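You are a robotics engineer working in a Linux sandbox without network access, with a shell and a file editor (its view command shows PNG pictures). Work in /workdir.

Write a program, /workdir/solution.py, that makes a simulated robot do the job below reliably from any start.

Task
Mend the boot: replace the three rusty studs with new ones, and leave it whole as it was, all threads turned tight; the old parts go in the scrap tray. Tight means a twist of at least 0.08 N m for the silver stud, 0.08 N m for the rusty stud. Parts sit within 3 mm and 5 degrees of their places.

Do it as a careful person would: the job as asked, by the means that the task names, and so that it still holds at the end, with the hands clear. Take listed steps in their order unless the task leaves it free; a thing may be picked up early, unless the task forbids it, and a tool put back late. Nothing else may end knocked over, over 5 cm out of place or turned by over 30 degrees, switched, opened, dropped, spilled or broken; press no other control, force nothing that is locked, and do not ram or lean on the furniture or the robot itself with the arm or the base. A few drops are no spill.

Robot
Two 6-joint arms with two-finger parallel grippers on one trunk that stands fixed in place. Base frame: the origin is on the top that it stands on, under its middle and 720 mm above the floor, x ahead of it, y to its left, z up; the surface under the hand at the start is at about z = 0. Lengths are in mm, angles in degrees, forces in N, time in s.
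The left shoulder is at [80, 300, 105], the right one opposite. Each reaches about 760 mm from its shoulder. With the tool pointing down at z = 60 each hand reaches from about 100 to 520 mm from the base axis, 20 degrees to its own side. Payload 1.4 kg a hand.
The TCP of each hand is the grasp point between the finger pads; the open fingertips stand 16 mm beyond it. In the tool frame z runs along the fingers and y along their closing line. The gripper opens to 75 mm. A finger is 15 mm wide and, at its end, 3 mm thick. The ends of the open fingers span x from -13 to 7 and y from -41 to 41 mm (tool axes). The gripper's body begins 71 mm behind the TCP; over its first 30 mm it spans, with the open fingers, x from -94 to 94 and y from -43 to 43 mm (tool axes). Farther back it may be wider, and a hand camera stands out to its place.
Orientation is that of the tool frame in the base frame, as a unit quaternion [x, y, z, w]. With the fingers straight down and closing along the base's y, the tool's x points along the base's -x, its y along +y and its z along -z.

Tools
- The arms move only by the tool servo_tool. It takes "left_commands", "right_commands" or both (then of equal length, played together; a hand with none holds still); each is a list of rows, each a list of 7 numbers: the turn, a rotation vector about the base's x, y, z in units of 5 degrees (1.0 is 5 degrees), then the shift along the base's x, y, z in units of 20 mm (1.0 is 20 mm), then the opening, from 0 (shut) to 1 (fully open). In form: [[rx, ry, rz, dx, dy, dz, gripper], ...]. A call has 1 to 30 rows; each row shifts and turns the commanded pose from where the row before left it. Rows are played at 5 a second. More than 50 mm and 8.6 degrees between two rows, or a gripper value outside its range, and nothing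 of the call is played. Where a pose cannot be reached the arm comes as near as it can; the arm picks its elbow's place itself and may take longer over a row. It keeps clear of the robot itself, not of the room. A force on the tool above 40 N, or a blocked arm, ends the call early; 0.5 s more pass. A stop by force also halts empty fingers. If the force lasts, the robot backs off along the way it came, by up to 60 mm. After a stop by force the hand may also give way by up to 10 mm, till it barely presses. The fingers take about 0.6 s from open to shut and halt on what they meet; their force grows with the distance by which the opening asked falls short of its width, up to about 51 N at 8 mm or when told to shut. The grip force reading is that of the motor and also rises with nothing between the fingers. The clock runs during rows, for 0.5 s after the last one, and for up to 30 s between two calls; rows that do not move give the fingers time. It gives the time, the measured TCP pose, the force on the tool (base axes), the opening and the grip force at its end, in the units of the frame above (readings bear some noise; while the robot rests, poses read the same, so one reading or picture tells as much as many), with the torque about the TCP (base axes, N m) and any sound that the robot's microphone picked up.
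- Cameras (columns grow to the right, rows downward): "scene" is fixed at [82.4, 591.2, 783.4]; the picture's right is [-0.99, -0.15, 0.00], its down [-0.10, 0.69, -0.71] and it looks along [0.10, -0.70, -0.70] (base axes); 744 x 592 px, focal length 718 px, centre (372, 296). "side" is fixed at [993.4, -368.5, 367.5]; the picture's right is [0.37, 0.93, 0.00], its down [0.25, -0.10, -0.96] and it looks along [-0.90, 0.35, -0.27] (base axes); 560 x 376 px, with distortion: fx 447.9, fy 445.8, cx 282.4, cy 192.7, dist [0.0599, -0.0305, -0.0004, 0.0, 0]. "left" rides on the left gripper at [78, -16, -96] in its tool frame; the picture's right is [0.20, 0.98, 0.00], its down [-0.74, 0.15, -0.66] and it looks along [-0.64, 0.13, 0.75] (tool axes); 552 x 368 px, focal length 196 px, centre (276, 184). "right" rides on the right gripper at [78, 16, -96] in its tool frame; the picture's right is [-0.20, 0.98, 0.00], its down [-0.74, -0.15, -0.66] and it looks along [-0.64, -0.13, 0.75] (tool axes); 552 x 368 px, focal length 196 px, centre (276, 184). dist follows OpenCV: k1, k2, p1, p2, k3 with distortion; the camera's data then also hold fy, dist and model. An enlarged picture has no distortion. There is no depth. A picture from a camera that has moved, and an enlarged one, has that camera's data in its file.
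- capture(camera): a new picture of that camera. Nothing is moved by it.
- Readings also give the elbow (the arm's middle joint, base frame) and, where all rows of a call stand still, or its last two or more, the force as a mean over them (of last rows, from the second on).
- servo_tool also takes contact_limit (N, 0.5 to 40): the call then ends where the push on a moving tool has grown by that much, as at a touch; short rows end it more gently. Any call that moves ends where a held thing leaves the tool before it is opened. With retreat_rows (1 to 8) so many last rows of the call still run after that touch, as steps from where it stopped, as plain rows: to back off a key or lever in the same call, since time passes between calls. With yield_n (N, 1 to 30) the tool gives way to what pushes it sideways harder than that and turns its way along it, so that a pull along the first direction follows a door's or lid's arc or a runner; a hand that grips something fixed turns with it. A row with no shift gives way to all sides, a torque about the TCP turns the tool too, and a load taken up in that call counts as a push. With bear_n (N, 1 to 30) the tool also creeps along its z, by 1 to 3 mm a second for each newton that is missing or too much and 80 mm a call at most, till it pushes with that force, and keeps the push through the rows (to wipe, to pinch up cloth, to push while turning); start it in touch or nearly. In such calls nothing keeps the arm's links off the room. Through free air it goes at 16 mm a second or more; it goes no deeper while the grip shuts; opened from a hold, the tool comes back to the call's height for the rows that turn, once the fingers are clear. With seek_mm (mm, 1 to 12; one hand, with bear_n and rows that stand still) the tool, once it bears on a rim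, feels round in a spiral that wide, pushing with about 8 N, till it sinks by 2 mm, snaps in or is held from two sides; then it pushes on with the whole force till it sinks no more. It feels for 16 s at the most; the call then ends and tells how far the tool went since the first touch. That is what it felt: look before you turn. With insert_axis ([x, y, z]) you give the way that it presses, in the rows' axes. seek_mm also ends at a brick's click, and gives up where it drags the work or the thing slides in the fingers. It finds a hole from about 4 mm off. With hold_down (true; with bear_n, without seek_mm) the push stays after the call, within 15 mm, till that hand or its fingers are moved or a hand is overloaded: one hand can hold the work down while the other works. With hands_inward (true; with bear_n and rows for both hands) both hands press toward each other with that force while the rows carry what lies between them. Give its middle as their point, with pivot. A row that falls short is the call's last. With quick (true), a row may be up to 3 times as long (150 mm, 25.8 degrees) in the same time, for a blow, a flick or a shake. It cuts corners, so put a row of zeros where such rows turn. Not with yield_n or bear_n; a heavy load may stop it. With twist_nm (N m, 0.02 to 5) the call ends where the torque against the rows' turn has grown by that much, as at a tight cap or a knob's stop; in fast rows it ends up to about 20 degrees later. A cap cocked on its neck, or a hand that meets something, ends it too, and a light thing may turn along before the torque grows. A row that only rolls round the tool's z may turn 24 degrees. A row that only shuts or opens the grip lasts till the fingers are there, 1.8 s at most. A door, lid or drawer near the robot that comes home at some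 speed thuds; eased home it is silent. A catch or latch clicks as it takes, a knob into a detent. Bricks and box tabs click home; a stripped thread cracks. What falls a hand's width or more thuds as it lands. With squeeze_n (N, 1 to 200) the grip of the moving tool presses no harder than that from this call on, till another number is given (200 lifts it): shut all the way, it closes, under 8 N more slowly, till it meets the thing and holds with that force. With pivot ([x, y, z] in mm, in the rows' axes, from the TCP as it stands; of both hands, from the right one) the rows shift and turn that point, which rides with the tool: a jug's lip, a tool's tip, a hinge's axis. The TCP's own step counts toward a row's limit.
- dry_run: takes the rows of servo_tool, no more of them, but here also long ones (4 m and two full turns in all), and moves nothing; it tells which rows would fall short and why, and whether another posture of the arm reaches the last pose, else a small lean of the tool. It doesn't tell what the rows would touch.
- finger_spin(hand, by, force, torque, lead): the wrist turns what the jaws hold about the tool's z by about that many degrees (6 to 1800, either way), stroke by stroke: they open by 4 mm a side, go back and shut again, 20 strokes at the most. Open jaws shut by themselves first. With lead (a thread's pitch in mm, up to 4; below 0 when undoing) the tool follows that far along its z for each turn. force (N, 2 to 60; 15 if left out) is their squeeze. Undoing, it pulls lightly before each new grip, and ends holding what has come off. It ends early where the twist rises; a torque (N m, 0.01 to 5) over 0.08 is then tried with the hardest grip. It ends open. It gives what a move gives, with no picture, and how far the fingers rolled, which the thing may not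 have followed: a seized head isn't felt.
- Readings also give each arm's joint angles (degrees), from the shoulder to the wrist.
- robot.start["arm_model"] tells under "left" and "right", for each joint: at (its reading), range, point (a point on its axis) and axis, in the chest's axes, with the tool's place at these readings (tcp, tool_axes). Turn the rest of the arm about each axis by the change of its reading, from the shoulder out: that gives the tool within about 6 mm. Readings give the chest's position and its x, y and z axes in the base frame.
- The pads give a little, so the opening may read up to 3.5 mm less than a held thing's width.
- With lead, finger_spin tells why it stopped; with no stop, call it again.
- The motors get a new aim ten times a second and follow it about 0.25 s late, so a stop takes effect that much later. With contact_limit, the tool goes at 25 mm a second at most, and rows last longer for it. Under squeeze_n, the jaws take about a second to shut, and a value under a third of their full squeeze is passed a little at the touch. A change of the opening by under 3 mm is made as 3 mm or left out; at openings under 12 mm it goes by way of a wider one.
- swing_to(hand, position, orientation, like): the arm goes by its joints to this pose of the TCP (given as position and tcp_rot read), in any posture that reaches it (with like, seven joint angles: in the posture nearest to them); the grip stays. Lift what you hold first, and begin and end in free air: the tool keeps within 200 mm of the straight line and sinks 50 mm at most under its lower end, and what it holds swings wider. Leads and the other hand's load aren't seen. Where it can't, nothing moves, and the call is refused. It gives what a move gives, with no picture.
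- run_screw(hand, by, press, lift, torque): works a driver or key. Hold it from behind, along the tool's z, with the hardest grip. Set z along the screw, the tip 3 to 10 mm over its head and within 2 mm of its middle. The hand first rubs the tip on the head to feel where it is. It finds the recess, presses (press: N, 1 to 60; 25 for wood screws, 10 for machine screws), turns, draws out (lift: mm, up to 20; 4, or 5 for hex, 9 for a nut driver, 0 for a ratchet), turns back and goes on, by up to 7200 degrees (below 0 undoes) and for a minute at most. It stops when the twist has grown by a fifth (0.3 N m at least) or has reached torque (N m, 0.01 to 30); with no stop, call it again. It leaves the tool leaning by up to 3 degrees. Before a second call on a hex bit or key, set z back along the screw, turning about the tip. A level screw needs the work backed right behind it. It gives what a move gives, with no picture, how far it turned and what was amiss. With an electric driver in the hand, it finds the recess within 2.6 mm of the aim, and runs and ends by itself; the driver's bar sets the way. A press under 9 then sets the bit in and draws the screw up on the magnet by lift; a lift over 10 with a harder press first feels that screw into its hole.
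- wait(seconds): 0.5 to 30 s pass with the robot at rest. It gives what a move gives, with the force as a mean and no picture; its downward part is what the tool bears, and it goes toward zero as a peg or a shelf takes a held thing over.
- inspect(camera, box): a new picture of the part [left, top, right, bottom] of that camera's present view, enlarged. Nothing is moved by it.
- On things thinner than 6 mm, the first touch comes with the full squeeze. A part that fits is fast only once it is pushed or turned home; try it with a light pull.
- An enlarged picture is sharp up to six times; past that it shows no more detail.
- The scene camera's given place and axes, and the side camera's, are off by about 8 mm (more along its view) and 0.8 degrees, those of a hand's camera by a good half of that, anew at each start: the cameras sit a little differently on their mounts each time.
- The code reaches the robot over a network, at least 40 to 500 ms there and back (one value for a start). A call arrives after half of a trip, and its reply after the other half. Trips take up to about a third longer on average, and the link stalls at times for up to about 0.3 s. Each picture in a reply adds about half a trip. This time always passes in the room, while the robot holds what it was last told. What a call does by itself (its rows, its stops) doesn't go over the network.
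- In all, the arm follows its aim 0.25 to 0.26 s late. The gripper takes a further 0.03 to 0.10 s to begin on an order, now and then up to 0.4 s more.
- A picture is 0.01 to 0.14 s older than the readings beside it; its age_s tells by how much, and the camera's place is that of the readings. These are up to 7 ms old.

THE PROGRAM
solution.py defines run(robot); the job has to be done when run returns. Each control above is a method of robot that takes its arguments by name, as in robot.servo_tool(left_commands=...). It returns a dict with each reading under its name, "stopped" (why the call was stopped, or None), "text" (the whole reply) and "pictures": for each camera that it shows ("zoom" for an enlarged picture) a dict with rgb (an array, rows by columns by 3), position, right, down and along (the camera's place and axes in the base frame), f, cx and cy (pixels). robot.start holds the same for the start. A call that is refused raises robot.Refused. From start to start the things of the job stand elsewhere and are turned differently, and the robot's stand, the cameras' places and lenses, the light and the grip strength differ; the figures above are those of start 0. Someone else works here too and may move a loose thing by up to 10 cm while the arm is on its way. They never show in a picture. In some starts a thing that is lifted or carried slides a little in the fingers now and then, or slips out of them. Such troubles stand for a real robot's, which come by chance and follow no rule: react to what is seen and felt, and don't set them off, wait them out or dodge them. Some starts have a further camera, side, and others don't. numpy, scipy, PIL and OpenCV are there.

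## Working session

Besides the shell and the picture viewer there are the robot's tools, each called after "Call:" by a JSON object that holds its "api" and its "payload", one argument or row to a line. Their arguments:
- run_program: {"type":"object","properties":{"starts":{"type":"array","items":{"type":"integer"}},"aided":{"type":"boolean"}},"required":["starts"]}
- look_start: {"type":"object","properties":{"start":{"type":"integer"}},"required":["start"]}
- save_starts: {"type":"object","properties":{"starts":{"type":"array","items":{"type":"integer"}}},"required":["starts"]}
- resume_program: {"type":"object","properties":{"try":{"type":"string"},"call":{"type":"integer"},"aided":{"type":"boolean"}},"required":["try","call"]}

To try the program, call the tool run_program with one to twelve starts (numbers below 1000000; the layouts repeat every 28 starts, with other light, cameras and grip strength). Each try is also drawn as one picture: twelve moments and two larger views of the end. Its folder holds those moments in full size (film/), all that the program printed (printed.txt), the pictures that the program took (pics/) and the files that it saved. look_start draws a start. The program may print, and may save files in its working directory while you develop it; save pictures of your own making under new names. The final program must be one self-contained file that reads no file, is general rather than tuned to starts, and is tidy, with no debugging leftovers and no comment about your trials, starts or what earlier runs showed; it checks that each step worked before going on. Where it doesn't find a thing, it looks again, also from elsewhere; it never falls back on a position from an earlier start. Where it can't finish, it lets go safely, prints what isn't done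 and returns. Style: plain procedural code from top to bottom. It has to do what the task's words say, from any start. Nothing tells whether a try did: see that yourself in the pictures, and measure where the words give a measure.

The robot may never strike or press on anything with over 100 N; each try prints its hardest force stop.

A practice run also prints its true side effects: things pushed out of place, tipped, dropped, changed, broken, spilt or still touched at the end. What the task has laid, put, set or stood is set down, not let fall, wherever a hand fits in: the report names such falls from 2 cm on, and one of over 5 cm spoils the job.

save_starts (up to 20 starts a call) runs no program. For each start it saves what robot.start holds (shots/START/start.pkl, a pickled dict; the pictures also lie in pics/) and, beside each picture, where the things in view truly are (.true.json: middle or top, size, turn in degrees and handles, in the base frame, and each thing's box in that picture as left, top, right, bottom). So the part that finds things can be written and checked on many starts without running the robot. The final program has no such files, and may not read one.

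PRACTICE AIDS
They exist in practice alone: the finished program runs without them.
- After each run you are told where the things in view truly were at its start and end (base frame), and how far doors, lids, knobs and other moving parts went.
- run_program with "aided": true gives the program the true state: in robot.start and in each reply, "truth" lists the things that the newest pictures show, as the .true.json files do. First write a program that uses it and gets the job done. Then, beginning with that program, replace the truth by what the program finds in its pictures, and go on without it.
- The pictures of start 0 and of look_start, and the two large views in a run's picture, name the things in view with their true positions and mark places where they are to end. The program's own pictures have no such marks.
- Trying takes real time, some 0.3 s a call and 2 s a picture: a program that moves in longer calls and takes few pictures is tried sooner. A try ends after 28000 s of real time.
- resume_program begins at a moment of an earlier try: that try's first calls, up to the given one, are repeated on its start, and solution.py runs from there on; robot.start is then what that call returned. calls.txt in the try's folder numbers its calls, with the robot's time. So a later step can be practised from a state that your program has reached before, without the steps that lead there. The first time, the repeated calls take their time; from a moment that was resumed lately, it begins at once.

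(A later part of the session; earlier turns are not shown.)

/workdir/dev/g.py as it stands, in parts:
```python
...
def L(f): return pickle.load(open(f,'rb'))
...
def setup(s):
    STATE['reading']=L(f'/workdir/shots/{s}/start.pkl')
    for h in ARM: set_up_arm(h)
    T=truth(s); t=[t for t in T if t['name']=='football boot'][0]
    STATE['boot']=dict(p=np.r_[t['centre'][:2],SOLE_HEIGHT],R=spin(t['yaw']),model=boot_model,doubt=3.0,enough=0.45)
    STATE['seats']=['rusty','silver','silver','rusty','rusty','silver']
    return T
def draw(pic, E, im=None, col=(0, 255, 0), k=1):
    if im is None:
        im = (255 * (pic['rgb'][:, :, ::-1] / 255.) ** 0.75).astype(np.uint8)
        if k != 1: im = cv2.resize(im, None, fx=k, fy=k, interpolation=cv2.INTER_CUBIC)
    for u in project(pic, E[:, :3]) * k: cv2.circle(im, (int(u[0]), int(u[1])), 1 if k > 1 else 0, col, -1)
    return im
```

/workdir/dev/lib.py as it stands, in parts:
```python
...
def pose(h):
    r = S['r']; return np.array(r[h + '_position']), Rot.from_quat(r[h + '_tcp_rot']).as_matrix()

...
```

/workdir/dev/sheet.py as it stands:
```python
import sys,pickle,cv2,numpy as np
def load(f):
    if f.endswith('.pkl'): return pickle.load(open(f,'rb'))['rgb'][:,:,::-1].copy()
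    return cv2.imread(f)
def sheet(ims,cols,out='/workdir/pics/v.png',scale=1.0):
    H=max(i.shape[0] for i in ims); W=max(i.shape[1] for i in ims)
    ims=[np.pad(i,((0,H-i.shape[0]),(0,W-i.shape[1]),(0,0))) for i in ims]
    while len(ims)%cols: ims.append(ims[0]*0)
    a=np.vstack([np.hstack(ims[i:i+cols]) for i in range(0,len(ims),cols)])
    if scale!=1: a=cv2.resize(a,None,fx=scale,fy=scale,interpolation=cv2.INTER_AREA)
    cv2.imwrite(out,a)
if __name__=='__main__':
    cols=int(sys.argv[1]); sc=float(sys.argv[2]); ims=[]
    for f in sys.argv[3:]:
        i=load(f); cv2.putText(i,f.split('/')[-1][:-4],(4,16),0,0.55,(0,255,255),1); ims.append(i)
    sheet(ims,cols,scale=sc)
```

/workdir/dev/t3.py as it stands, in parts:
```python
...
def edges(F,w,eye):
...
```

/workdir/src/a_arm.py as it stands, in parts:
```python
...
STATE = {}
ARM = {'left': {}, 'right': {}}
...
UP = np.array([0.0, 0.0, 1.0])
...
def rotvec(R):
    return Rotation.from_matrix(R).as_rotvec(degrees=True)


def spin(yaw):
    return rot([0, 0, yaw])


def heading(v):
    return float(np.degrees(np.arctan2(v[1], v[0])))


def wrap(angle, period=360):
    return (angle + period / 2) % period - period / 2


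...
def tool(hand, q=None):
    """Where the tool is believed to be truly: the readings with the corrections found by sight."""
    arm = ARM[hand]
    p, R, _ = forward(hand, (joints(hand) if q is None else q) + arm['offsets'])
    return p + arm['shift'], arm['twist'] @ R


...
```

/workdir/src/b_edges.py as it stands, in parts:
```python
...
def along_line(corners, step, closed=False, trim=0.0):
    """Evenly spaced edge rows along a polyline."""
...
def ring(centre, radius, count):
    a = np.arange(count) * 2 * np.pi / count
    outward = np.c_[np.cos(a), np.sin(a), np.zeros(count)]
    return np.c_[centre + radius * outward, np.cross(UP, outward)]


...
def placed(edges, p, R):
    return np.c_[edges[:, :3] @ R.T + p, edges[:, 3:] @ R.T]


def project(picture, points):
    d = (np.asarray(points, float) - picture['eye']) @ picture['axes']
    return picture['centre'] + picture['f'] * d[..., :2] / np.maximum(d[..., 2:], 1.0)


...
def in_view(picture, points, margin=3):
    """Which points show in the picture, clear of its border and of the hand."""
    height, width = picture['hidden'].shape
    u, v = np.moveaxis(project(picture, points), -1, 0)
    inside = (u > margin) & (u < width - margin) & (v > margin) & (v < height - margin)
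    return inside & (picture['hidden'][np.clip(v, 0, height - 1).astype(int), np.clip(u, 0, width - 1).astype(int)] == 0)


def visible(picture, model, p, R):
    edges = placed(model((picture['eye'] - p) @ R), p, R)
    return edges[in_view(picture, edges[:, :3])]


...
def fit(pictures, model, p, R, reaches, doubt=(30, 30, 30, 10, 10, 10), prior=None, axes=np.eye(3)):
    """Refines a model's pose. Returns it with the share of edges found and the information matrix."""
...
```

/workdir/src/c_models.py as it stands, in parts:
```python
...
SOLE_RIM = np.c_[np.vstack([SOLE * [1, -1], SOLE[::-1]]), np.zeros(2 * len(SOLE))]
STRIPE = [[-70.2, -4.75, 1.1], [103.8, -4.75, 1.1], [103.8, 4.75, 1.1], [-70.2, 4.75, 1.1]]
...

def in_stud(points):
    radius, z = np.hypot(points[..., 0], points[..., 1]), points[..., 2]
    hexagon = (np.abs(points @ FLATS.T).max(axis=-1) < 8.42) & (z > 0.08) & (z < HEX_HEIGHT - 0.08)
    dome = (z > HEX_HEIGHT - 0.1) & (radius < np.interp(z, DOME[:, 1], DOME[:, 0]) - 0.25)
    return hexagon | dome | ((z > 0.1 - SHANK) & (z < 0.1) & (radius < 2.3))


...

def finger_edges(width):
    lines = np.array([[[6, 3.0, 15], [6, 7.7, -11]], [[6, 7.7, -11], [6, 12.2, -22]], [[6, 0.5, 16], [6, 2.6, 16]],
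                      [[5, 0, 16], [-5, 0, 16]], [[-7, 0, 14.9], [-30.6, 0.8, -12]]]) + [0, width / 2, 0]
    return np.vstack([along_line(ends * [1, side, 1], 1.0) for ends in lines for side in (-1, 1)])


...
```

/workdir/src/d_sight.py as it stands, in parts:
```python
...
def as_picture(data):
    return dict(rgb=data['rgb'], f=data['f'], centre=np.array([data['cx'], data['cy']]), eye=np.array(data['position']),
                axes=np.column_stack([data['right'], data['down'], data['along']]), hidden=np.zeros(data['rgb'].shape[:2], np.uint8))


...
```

View /workdir/pics/v.png

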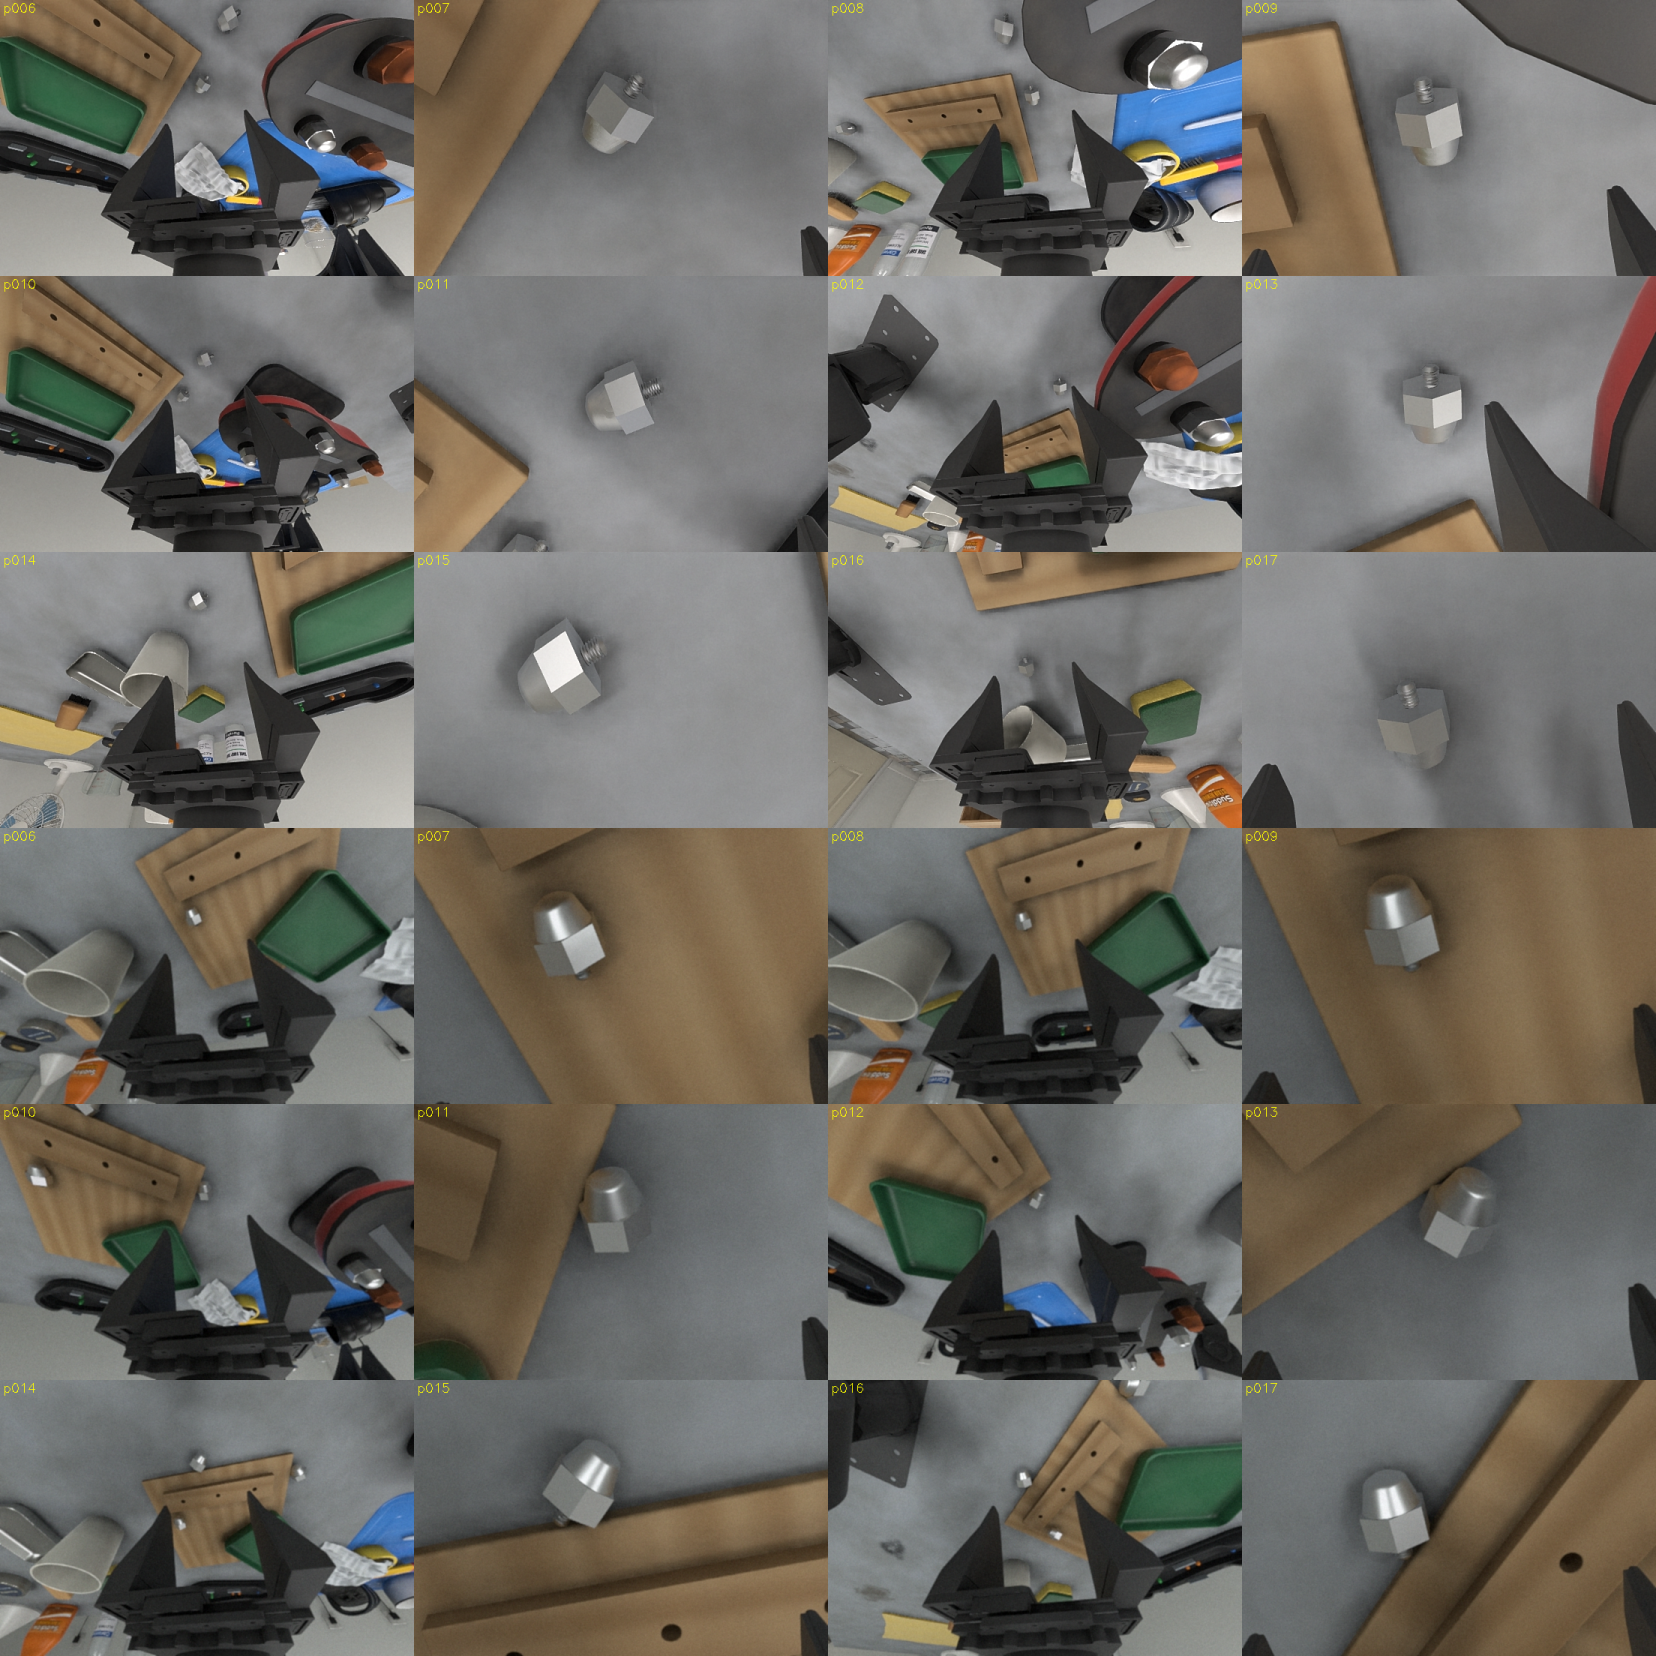

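```bash
cd /workdir && cat > dev/t12.py <<'EOF'
from g import *
names={}
for s in range(28):
    T=setup(s)
    for t in T: names.setdefault(t['name'],[]).append(t)
for n,l in names.items():
    c=np.array([t['centre'] for t in l]); print(n,len(l),c.min(0),c.max(0),l[0].get('size'))
print(names['stud board'][0]); print(names['scrap tray'][0]); print(names['silver stud'][0])
for s in range(28):
    T=setup(s); b=[t for t in T if t['name']=='stud board']; tr=[t for t in T if t['name']=='scrap tray']
    if not b: print(s,'noboard'); continue
    b=b[0]; out=[]
    for t in T:
        if t['name']=='silver stud' and t['centre'][2]<50:
            d=(np.array(t['centre'])-b['centre'])@spin(b['yaw']); out.append(f"({d[0]:.0f},{d[1]:.0f},z{t['centre'][2]:.0f},y{wrap(t['yaw']-b['yaw']):.0f},t{t['tilt']:.0f})")
    d=(np.array(tr[0]['centre'])-b['centre'])@spin(b['yaw'])
    print(s,b['centre'][:2],b['yaw'],'tray',d[:2].round(),round(wrap(tr[0]['yaw']-b['yaw'])),*out)
EOF
cd dev && python3 t12.py
```

```text
football boot 28 [130. -56.  57.] [306.  94.  57.] [265.0, 110.0, 114.0]
silver stud 168 [  99. -586.    9.] [444. 193. 120.] [20.0, 17.0, 25.0]
rusty stud 84 [  96. -136.  120.] [336. 191. 120.] [20.0, 17.0, 25.0]
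black right sandal 28 [366. 160.  40.] [416. 360.  40.] [270.0, 108.0, 79.0]
scrap tray 28 [ 318. -455.   19.] [ 431. -178.   19.] [150.0, 110.0, 22.0]
stud board 26 [ 278. -372.    9.] [ 398. -220.    9.] [200.0, 220.0, 18.0]
pale blue toothbrush 24 [365.  91.   7.] [415. 191.   7.] [177.0, 12.0, 15.0]
steel pump dish 2 [580. 292.  95.] [630. 292.  95.] None
cotton swab 7 [565. 289.  23.] [568. 396.  27.] [73.0, 5.0, 5.0]
cream brush cup 13 [ 310. -470.   48.] [ 310. -470.   48.] [76.0, 74.0, 95.0]
black sandal sole 9 [ 503. -340.   15.] [ 573. -230.   15.] [257.0, 116.0, 30.0]
clear swab tub 1 [585. 392.  35.] [585. 392.  35.] [98.0, 97.0, 70.0]
white wipe 2 [ 475. -191.   30.] [ 475. -191.   30.] None
{'name': 'stud board', 'centre': [335.0, -305.0, 9.0], 'size': [200.0, 220.0, 18.0], 'yaw': -90.0, 'tilt': 0, 'foot_top_z': [0.0, 18.0]}
{'name': 'scrap tray', 'centre': [375.0, -305.0, 19.0], 'size': [150.0, 110.0, 22.0], 'yaw': -90.0, 'tilt': 0, 'foot_top_z': [8.0, 30.0]}
{'name': 'silver stud', 'centre': [266.0, -432.0, 9.0], 'size': [20.0, 17.0, 25.0], 'yaw': 24.0, 'tilt': 110, 'foot_top_z': [-7.0, 25.0]}
0 [335.0, -305.0] -90.0 tray [ 0. 40.] 0 (127,-69,z9,y114,t110) (108,-135,z9,y-90,t90) (-136,-71,z9,y-146,t90)
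1 [332.0, -368.0] -87.0 tray [-17.  37.] 136 (10,-124,z9,y-9,t90) (-156,-4,z9,y-28,t90) (111,-89,z9,y-19,t90)
2 [334.0, -263.0] -87.0 tray [-82.  57.] 127 (67,-36,z17,y-2,t90) (-109,-84,z10,y68,t78) (19,-120,z9,y-45,t91)
3 [390.0, -237.0] -88.0 tray [ 0. 40.] 0 (44,-160,z9,y179,t90) (-128,-158,z9,y28,t90) (130,-55,z9,y-93,t90)
4 [335.0, -255.0] -90.0 tray [-29.  48.] 109 (81,-100,z17,y149,t90) (4,-127,z9,y-177,t90) (143,-25,z9,y105,t90)
5 [398.0, -254.0] -86.0 tray [-67.  38.] -157 (91,-59,z17,y123,t90) (77,-200,z9,y145,t90) (-127,-161,z9,y88,t90)
6 [388.0, -220.0] -81.0 tray [ 0. 39.] 0 (-123,-153,z9,y-112,t90) (-34,-181,z9,y4,t90) (137,-147,z9,y109,t90)
7 [348.0, -265.0] -90.0 tray [ 0. 40.] 0 (-146,29,z9,y-175,t90) (-37,-145,z9,y161,t90) (-75,-106,z17,y-125,t90)
8 [335.0, -255.0] -90.0 tray [ 0. 40.] 0 (46,-121,z10,y-117,t74) (94,-124,z9,y-50,t90) (134,-108,z9,y124,t90)
9 [373.0, -232.0] -97.0 tray [ 0. 39.] 0 (-121,-81,z9,y1,t90) (-105,-152,z9,y-24,t90) (165,-73,z9,y93,t90)
10 [288.0, -250.0] -95.0 tray [-0. 39.] 0 (153,-85,z9,y29,t90) (-91,-83,z17,y7,t110) (-144,9,z9,y93,t90)
11 [372.0, -254.0] -102.0 tray [-82.  31.] -85 (35,-108,z17,y-25,t90) (113,-8,z9,y3,t90) (93,-46,z17,y178,t90)
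12 [386.0, -288.0] -99.0 tray [-0. 40.] 0 (-114,29,z10,y103,t42) (-59,-191,z9,y83,t90) (66,-155,z9,y-37,t90)
13 [347.0, -372.0] -114.0 tray [-2. 24.] 0 (11,-107,z17,y-74,t90) (-142,43,z9,y-105,t90) (-147,-80,z9,y39,t90)
14 [394.0, -248.0] -84.0 tray [60. 28.] -177 (89,-69,z17,y-129,t90) (-108,14,z9,y-8,t105) (-66,-109,z17,y-115,t90)
15 [335.0, -255.0] -90.0 tray [-77.  32.] 77 (-28,-129,z9,y-9,t90) (-85,-91,z17,y159,t110) (-116,-115,z9,y152,t90)
16 [350.0, -356.0] -88.0 tray [-47.  51.] -76 (-158,-60,z9,y-32,t90) (68,-105,z17,y-177,t90) (117,-33,z9,y-24,t90)
17 [335.0, -305.0] -90.0 tray [33. 35.] -17 (-42,-135,z9,y59,t90) (-82,23,z17,y-78,t90) (127,-96,z9,y65,t90)
18 [327.0, -274.0] -95.0 tray [43. 33.] 106 (-119,34,z9,y-160,t90) (-110,-114,z9,y-131,t90) (-71,-124,z9,y48,t90)
19 [278.0, -326.0] -91.0 tray [-1. 40.] 0 (-66,-40,z17,y-83,t90) (-158,33,z9,y144,t90) (-171,-12,z9,y26,t90)
20 [335.0, -255.0] -90.0 tray [ 0. 40.] 0 (57,-106,z17,y155,t90) (-53,-133,z9,y-29,t90) (122,-21,z9,y-130,t90)
21 [374.0, -272.0] -88.0 tray [-16.  26.] 167 (-109,-136,z9,y-64,t90) (-151,-38,z9,y-168,t90) (-123,-43,z9,y-172,t90)
22 [316.0, -234.0] -84.0 tray [ 0. 40.] 0 (97,-77,z17,y-62,t90) (155,-92,z9,y53,t90) (148,-15,z9,y98,t90)
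23 [332.0, -270.0] -91.0 tray [ 0. 40.] 0 (-77,-124,z9,y-166,t90) (141,-76,z9,y81,t90) (-158,48,z9,y106,t90)
24 [335.0, -305.0] -90.0 tray [ 0. 40.] 0 (-76,-106,z17,y176,t90) (144,-64,z9,y-44,t90) (-130,67,z9,y-67,t90)
25 noboard
26 noboard
27 [343.0, -274.0] -94.0 tray [-1. 40.] 0 (-141,-58,z9,y52,t90) (-163,14,z9,y-15,t90) (119,-43,z9,y-26,t90)
```

```bash
cd /workdir/dev && (timeout 500 python3 t11.py 0 | head -8); echo; python3 - <<'EOF'
import pickle
s=pickle.load(open('/workdir/shots/0/start.pkl','rb'))
print(s['arm_model']['right'])
print(s.keys())
EOF
```

```text
0 [(16, 0, 172), (10, -2, 141), (-3, 11, 136)] (-20, -12, -110, 11, 14, array([11.,  9.]))
1 [(14, 6, 164), (-4, -3, 159), (-4, 11, 146)] (-35, -12, -110, 11, 16, array([11., 10.]))
2 [(23, 9, 166), (18, -2, -137), (7, 11, 139)] (108, 0, -110, 12, 7, array([12., 12.]))
3 [(22, 9, 178), (18, -1, 146), (7, 10, -141)] (108, 0, 70, 12, 8, array([12., 12.]))
4 [(17, 9, 174), (16, 2, 146), (5, 10, -134)] (-20, -12, 110, 10, 13, array([10.,  7.]))
5 [(22, 8, -174), (17, -2, -144), (7, 10, 136)] (-20, -12, -110, 8, 12, array([8., 5.]))
6 [(10, 11, 122), (16, -2, -133), (10, 9, -138)] (108, 0, -100, 12, 8, array([12., 12.]))
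7 [(19, 9, -173), (6, -1, -124), (8, 10, -137)] (-20, -12, 110, 9, 13, array([9., 6.]))

{'at': [0.44, 26.0, 0.0, 73.8, 81.32, 89.39, 0.71], 'range': [[-148.0, 173.0], [-88.0, 118.0], [0.0, 0.0], [2.0, 175.0], [-88.0, 88.0], [2.0, 178.0], [-118.0, 118.0]], 'point': [[60.0, -300.0, -40.9], [80.0, -299.8, 0.0], [80.0, -299.8, 0.0], [195.7, -298.9, 237.3], [447.3, -297.0, 254.8], [485.4, -296.7, 180.0], [445.2, -296.6, 145.5]], 'axis': [[0.0, 0.0, 1.0], [-0.0077, 1.0, 0.0], [0.0, 0.0, 0.0], [-0.0077, 1.0, 0.0], [-0.0077, 1.0, 0.0], [-0.9998, -0.0077, 0.0194], [-0.0195, 0.0104, -0.9998]], 'slides': [False, False, False, False, False, False, False], 'tcp': [398.7, -295.1, 15.4], 'tool_axes': [[-0.9998, 0.0047, 0.0195], [0.0049, 0.9999, 0.0103], [-0.0195, 0.0104, -0.9998]]}
dict_keys(['stopped', 'text', 'time', 'left_position', 'left_tcp_rot', 'left_force', 'left_wrist_torque', 'left_grip_width', 'left_finger_force', 'left_joint angles', 'left_elbow', 'right_position', 'right_tcp_rot', 'right_force', 'right_wrist_torque', 'right_grip_width', 'right_finger_force', 'right_joint angles', 'right_elbow', 'chest position', 'chest axes', 'pictures', 'arm_model'])
```

```bash
cd /workdir
cat >> dev/g.py <<'EOF'
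def _live(x):
    if isinstance(x, dict): return {k: _live(v) for k, v in x.items()}
    if isinstance(x, tuple) and len(x) == 2 and isinstance(x[0], str) and x[0] == 'FUNC': return globals().get(x[1])
    return x
def load_run(d, name='state'):
    a, b = L(f'/workdir/runs/{d}/{name}.pkl'); STATE.update(_live(a)); ARM.update(_live(b))
def replace(pic, h='right'):
    p, R = tool(h, pic['q']); c = ARM[h]['camera']; pic.update(eye=p + R @ c['eye'], axes=R @ c['axes'], tool=(p, R)); return pic
S19 = (2, 8, 9, 10, 12, 15, 16, 21, 23, 26)
EOF
cat >> src/b_edges.py <<'EOF'


def top_view(picture, z, area, step):
    """The picture laid flat at the height z: the cells' places, their colours and whether they are seen."""
    x, y = np.meshgrid(*(np.arange(low, high, step) for low, high in np.transpose(area)))
    places = np.dstack([x, y, np.full(x.shape, float(z))])
    rgb = cv2.GaussianBlur(picture['rgb'], (0, 0), max(0.3, 0.3 * step * picture['f'] / (picture['eye'][2] - z)))
    return places, cv2.remap(rgb, (project(picture, places) - 0.5).astype(np.float32), None, cv2.INTER_LINEAR), in_view(picture, places)


def search_level(picture, edges, z, area, yaws, step=2.5):
    """Likely poses of a figure that lies level at the height z, as score, place and turn, the best first."""
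    places, colours, seen = top_view(picture, z, area, step)
    smooth = np.sqrt(colours.astype(np.float32) + 6) * 10
    gx, gy = (cv2.Sobel(smooth, cv2.CV_32F, dx, 1 - dx, scale=0.125) for dx in (1, 0))
    field = np.dstack([(gx * gx - gy * gy).mean(axis=2), (2 * gx * gy).mean(axis=2)])
    field = cv2.GaussianBlur(field * (seen / (np.linalg.norm(field, axis=2) + 6)).astype(np.float32)[..., None], (0, 0), 1.0)
    half, found = int(np.linalg.norm(edges[:, :2], axis=1).max() / step) + 1, []
    for yaw in yaws:
        x, y, _, tx, ty, _ = placed(edges, np.zeros(3), spin(yaw)).T
        kernel = np.zeros((2 * half + 1, 2 * half + 1, 2), np.float32)
        np.add.at(kernel, (np.rint(y / step).astype(int) + half, np.rint(x / step).astype(int) + half), np.c_[ty * ty - tx * tx, -2 * tx * ty])
        score = sum(cv2.filter2D(field[..., i], -1, kernel[..., i], borderType=cv2.BORDER_CONSTANT) for i in (0, 1)) / len(edges)
        found.append((float(score.max()), places.reshape(-1, 3)[score.argmax()], spin(yaw)))
    return sorted(found, key=lambda pose: -pose[0])
EOF
cat > dev/t13.py <<'EOF'
from g import *
TOP=np.vstack([along_line(SOLE_RIM,3,True),along_line(STRIPE,2.5,True)])
ims=[]
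for s in range(28):
    setup(s); tb=dict(STATE['boot']); out=[]
    for cam in ('scene','side'):
        if cam not in STATE['reading']['pictures']: continue
        pic=as_picture(STATE['reading']['pictures'][cam]); t=time.time()
        F=search_level(pic,TOP,107,[[-50,-300],[550,330]],range(0,360,4)); t=time.time()-t
        sc,p,R=F[0]; other=[f[0] for f in F if abs(wrap(heading(f[2][:,0])-heading(R[:,0])))>20][0]
        STATE['seats']=['silver']*6
        p2,R2,q,_=fit([pic],boot_model,p,R,[5,3,2,2],(20,20,2,1,1,10))
        out.append(f"{cam} {sc:.2f}/{other:.2f} q {q:.2f} err {(p2-tb['p'])[:2].round()} {wrap(heading(R2[:,0])-heading(tb['R'][:,0])):.0f} t {t:.1f}")
    print(s,*out,sep=' | ')
EOF
cd dev && python3 t13.py
```

```text
0 | scene 0.61/0.38 q 0.79 err [2. 1.] 0 t 0.5 | side 0.41/0.40 q 0.35 err [-108.  -48.] -117 t 0.5
1 | scene 0.61/0.36 q 0.69 err [22.  3.] 0 t 0.5 | side 0.50/0.45 q 0.26 err [-97. 140.] -80 t 0.5
2 | scene 0.60/0.41 q 0.77 err [9. 4.] -1 t 0.5 | side 0.42/0.41 q 0.19 err [-132. -170.] -63 t 0.5
3 | scene 0.53/0.32 q 0.74 err [-3.  7.] -1 t 0.5 | side 0.47/0.42 q 0.31 err [-149. -110.] -78 t 0.5
4 | scene 0.67/0.36 q 0.76 err [-9. -8.] -1 t 0.5 | side 0.32/0.31 q 0.28 err [-139.  -99.] -99 t 0.5
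5 | scene 0.60/0.35 q 0.72 err [  6. -14.] 1 t 0.5 | side 0.35/0.34 q 0.21 err [ -97. -190.] -85 t 0.5
6 | scene 0.56/0.38 q 0.74 err [-10.  -7.] 0 t 0.5 | side 0.45/0.42 q 0.30 err [-179. -111.] -63 t 0.5
7 | scene 0.65/0.38 q 0.74 err [-8.  3.] 1 t 0.5 | side 0.61/0.42 q 0.73 err [1. 4.] 0 t 0.5
8 | scene 0.54/0.41 q 0.77 err [-7.  4.] -1 t 0.5 | side 0.42/0.41 q 0.21 err [-146. -133.] -120 t 0.5
9 | scene 0.57/0.46 q 0.77 err [-0. 10.] -1 t 0.5 | side 0.56/0.48 q 0.30 err [-114.  171.] -112 t 0.5
10 | scene 0.58/0.33 q 0.72 err [ 7. -6.] 0 t 0.5 | side 0.47/0.45 q 0.27 err [-141.  169.] 55 t 0.5
11 | scene 0.66/0.42 q 0.71 err [-6. 15.] -1 t 0.5 | side 0.43/0.41 q 0.21 err [-115. -157.] 99 t 0.5
12 | scene 0.55/0.35 q 0.77 err [-16.  -1.] 1 t 0.5 | side 0.40/0.37 q 0.20 err [-260.   70.] -108 t 0.5
13 | scene 0.54/0.42 q 0.82 err [ 2. 21.] 1 t 0.5 | side 0.42/0.40 q 0.24 err [ -74. -195.] 107 t 0.5
14 | scene 0.57/0.36 q 0.74 err [ 25. -20.] 0 t 0.5 | side 0.46/0.43 q 0.31 err [-141.   32.] -91 t 0.5
15 | scene 0.55/0.41 q 0.76 err [0. 6.] 0 t 0.5 | side 0.39/0.36 q 0.21 err [-129.  117.] -113 t 0.5
16 | scene 0.59/0.41 q 0.85 err [11. -3.] 0 t 0.5 | side 0.35/0.34 q 0.34 err [ 42. 103.] 48 t 0.5
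17 | scene 0.58/0.36 q 0.73 err [  7. -26.] -0 t 0.5 | side 0.45/0.43 q 0.29 err [ -30. -192.] -78 t 0.5
18 | scene 0.56/0.35 q 0.70 err [ -6. -10.] -0 t 0.5 | side 0.34/0.34 q 0.25 err [ -86. -120.] -66 t 0.5
19 | scene 0.60/0.41 q 0.79 err [ -9. -31.] 1 t 0.5 | side 0.39/0.37 q 0.23 err [-66. 172.] -97 t 0.5
20 | scene 0.63/0.36 q 0.76 err [7. 1.] 1 t 0.5 | side 0.44/0.37 q 0.23 err [-170.  -96.] -63 t 0.5
21 | scene 0.56/0.35 q 0.74 err [  4. -22.] -0 t 0.5 | side 0.47/0.45 q 0.30 err [ -79. -259.] -86 t 0.5
22 | scene 0.62/0.37 q 0.81 err [-16. -11.] -0 t 0.5 | side 0.43/0.40 q 0.30 err [-172.  -89.] -68 t 0.5
23 | scene 0.52/0.38 q 0.76 err [-7. -3.] 1 t 0.5 | side 0.47/0.47 q 0.38 err [129.  53.] 126 t 0.5
24 | scene 0.60/0.41 q 0.72 err [1. 6.] -0 t 0.5 | side 0.30/0.29 q 0.30 err [44. 23.] 6 t 0.5
25 | scene 0.61/0.35 q 0.72 err [  8. -27.] -0 t 0.6 | side 0.50/0.46 q 0.39 err [-73. 198.] -94 t 0.5
26 | scene 0.50/0.37 q 0.58 err [18. 43.] -1 t 0.5 | side 0.37/0.35 q 0.39 err [-100.   95.] -113 t 0.6
27 | scene 0.59/0.36 q 0.71 err [-16.  -9.] -1 t 0.5 | side 0.40/0.36 q 0.27 err [-107.   78.] -118 t 0.6
```

```bash
cd /workdir && cat > dev/t14.py <<'EOF'
from g import *
ims=[]
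for s in (9,23,16,10):
    T=setup(s); load_run(f'019_start{s}'); pic=replace(L(f'/workdir/runs/019_start{s}/p002.pkl'))
    b=[t for t in T if t['name']=='stud board'][0]; c=np.r_[b['centre'][:2],8.]; R=spin(b['yaw'])
    E=along_line([[-100,-110,0],[100,-110,0],[100,110,0],[-100,110,0]],4,True)
    p,R,q,_=fit([pic],lambda e:E,c,R,[10,8,5,3,2,2],(20,20,20,3,3,5)); print(q,p-c,rotvec(R@spin(b['yaw']).T))
    for z in (10,):
        x,y=np.meshgrid(np.arange(-120,120,.33333),np.arange(-130,130,.33333)); P=np.dstack([x,y,0*x+z])@R.T+p
        im=cv2.remap(pic['rgb'][:,:,::-1].copy(),(project(pic,P)-.5).astype(np.float32),None,cv2.INTER_CUBIC)
        for v in range(-120,121,20):
            for w in range(-120,121,20): cv2.circle(im,(int((v+120)*3),int((w+130)*3)),2 if v and w else 4,(0,255,255),-1)
        ims.append(im)
sheet(ims,2)
EOF
cd dev && python3 t14.py
```

```text
0.6079142421210452 [-4.04  1.75 -0.6 ] [-2.25 -0.69 -1.24]
0.5709627619121062 [-5.    0.64  5.31] [-1.17  0.82 -0.13]
0.6894995063493136 [-0.36 -1.03 -1.16] [ 1.26 -0.12  1.74]
0.47457095256495335 [-2.77  7.59 -3.33] [-1.24 -0.03 -0.56]
```

View /workdir/pics/v.png

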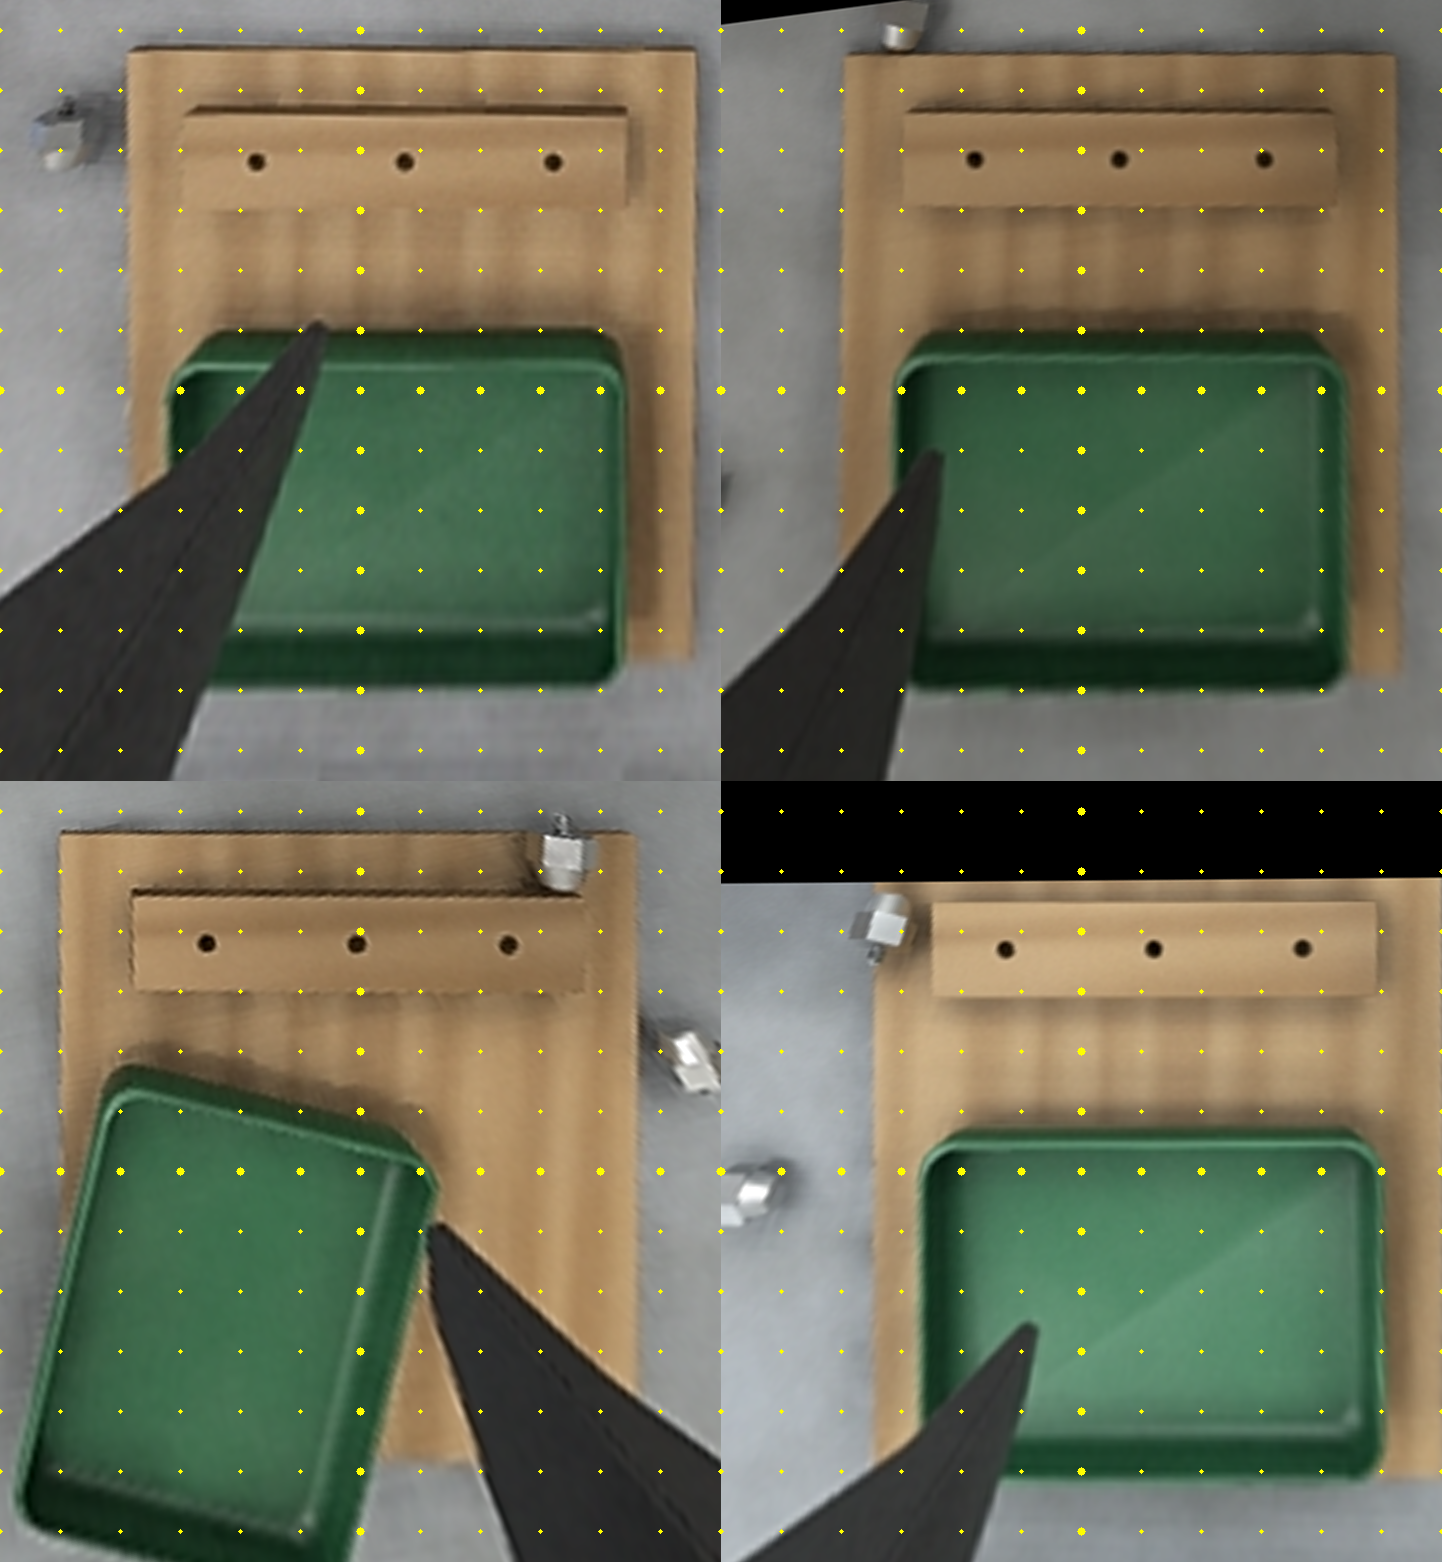

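```bash
cd /workdir && python3 - <<'EOF'
s=open('src/c_models.py').read()
s=s.replace('''

def in_stud(points):''','''
# Board, tray and cup: the origin is in the middle of the top face or rim.
BOARD_HEIGHT, BOARD_HALF, RACK_HEIGHT, RACK_HALF, RACK_MIDDLE = 8.0, np.array([100, 110]), 10.0, np.array([75, 16]), np.array([0, -72])
TRAY_DEPTH, TRAY_HALF = 18.0, np.array([75, 55])
CUP_HEIGHT, CUP_RADIUS = 95.0, 38.0


def in_stud(points):''')
s=s.replace('''def finger_edges(width):''','''def box_edges(eye, middle, half, top, bottom, trim=2.0):
    """The top edges of an upright box, and its bottom edges on the sides that face the eye."""
    corners = middle + half * np.array([[-1, -1], [1, -1], [1, 1], [-1, 1], [-1, -1]])
    upper = np.vstack([along_line(np.c_[[a, b], [top, top]], 3, trim=trim) for a, b in zip(corners, corners[1:])])
    facing = (np.cross(upper[:, 3:], UP) * (eye - upper[:, :3])).sum(axis=1) > 0.15 * abs(eye[2])
    return np.vstack([upper, placed(upper[facing], UP * (bottom - top), np.eye(3))])


def board_model(eye):
    holes = [ring(np.r_[RACK_MIDDLE + [x, 0], RACK_HEIGHT], 3, 12) for x in (-50, 0, 50)]
    return np.vstack([box_edges(eye, 0, BOARD_HALF, 0, -BOARD_HEIGHT), box_edges(eye, RACK_MIDDLE, RACK_HALF, RACK_HEIGHT, 0)] + holes)


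def tray_model(eye):
    return box_edges(eye, 0, TRAY_HALF, 0, -TRAY_DEPTH - 4, 12)


def cup_model(eye):
    return np.vstack([ring(np.zeros(3), CUP_RADIUS - wall, 60) for wall in (0, 3)])


def finger_edges(width):''')
open('src/c_models.py','w').write(s)
EOF
cat > dev/t15.py <<'EOF'
from g import *
def locate(picture, model, z, area, yaws, doubt=(30,30,15,3,3,10)):
    top=model(1e4*UP); top=top[np.abs(top[:,2])<2]
    found=[pose for dz in (-14,0,14) for pose in search_level(picture,top,z+dz,area,yaws)[:2]]
    return max((fit([picture],model,p,R,[6,4,3,2,2],doubt)+(sc,) for sc,p,R in found),key=lambda f:f[2])
ims=[]
for s in S19:
    T=setup(s); load_run(f'019_start{s}'); out=[]
    for n in (1,2):
      pic=replace(L(f'/workdir/runs/019_start{s}/p00{n}.pkl')); im=None
      for name,model,z,yaws in (('stud board',board_model,8,range(0,360,4)),('scrap tray',tray_model,30,range(0,180,5)),('cream brush cup',cup_model,95,[0])):
        t=time.time(); p,R,q,A,sc=locate(pic,model,z,[[50,-700],[650,0]],yaws); t=time.time()-t
        b=([t for t in T if t['name']==name]+[dict(centre=[310,-470],yaw=0)])[0]
        out.append(f"{name[:5]} {sc:.2f} q{q:.2f} {(p-np.r_[b['centre'][:2],z]).round()} {wrap(heading(R[:,0])-b['yaw']):.0f}")
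        im=draw(pic,visible(pic,model,p,R),im)
      ims.append(im)
    print(s,*out,sep=' | ')
sheet(ims,4,scale=.8)
EOF
cd dev && python3 t15.py
```

```text
2 | stud  0.28 q0.61 [ -9. -19. -20.] 1 | scrap 0.39 q0.51 [ -60. -348.  -10.] 115 | cream 0.58 q0.57 [-22.  -9.  11.] 90 | stud  0.39 q0.64 [ -8. -12.  -3.] 1 | scrap 0.62 q0.77 [ -7. -15. -10.] 1 | cream 0.59 q0.70 [-7. -7.  6.] 90
8 | stud  0.35 q0.43 [ 26.   8. -13.] -2 | scrap 0.52 q0.80 [-3. -5.  6.] 180 | cream 0.65 q0.75 [ 5. 11. -1.] 90 | stud  0.59 q0.58 [ 4.  5. -4.] 1 | scrap 0.76 q0.80 [-4.  0.  3.] -179 | cream 0.64 q0.80 [ 4.  7. -2.] 90
9 | stud  0.38 q0.64 [-26. -11.  16.] -92 | scrap 0.76 q0.63 [-10. -16. -16.] 178 | cream 0.57 q0.77 [-14. -12.  -1.] 90 | stud  0.57 q0.74 [ -8. -11. -10.] -1 | scrap 0.61 q0.90 [ 15. -14. -29.] -180 | cream 0.65 q0.85 [-10.  -7.   4.] 90
10 | stud  0.40 q0.75 [ -6. -31. -17.] -1 | scrap 0.64 q0.72 [-18. -50.  -3.] 179 | cream 0.63 q0.82 [-64. -19.   1.] -0 | stud  0.50 q0.58 [ 49. -23.  -6.] 179 | scrap 0.75 q0.83 [-11. -23.   4.] 180 | cream 0.62 q0.84 [-59. -11.   4.] -0
12 | stud  0.41 q0.62 [ -9. -15.  -1.] -0 | scrap 0.74 q0.75 [ -4. -16. -10.] 180 | cream 0.57 q0.58 [ -7. -14.   2.] 90 | stud  0.43 q0.69 [-4. -8. -4.] -0 | scrap 0.79 q0.74 [ 2. -9. -7.] 180 | cream 0.61 q0.74 [-5. -4.  5.] 90
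15 | stud  0.30 q0.80 [-25.   5.  17.] -89 | scrap 0.57 q0.59 [ -16. -127.  -20.] 14 | cream 0.64 q0.63 [-8. -4.  0.] -0 | stud  0.43 q0.68 [-5. -4. -4.] 1 | scrap 0.68 q0.82 [  5.  -0. -17.] -180 | cream 0.64 q0.84 [-2. -2.  1.] 0
16 | stud  0.39 q0.68 [-10.  -3.  -5.] 1 | scrap 0.71 q0.80 [ -9.  -3. -13.] 180 | cream 0.42 q0.66 [   3. -111.   -8.] 0 | stud  0.46 q0.57 [-0. -1. -3.] 2 | scrap 0.78 q0.81 [-5. -3. -7.] -178 | cream 0.61 q0.70 [   8. -108.   -5.] 0
21 | stud  0.34 q0.77 [-18.  13.  14.] -89 | scrap 0.56 q0.70 [-18.  -1.   5.] 1 | cream 0.61 q0.67 [ 2.  4. -2.] 90 | stud  0.51 q0.71 [ 1.  1. -5.] 2 | scrap 0.57 q0.91 [ 25.  -4. -34.] 1 | cream 0.68 q0.77 [ 5.  3. -1.] 90
23 | stud  0.44 q0.68 [-10. -20.  -8.] -1 | scrap 0.73 q0.65 [-17. -41.  -0.] 180 | cream 0.59 q0.70 [-17.  -9.  10.] 90 | stud  0.53 q0.64 [ -1.  -7. -19.] -0 | scrap 0.72 q0.72 [ -1. -12.  -9.] -180 | cream 0.62 q0.80 [-7. -8.  5.] 90
26 | stud  0.52 q0.57 [28. 17. -0.] -88 | scrap 0.69 q0.75 [ 5.  0. -7.] -178 | cream 0.36 q0.57 [178.  76. -17.] 0 | stud  0.51 q0.59 [ 36.   9. -15.] -89 | scrap 0.64 q0.67 [ 13.  -1. -23.] -178 | cream 0.36 q0.69 [186.  96. -17.] 0
```

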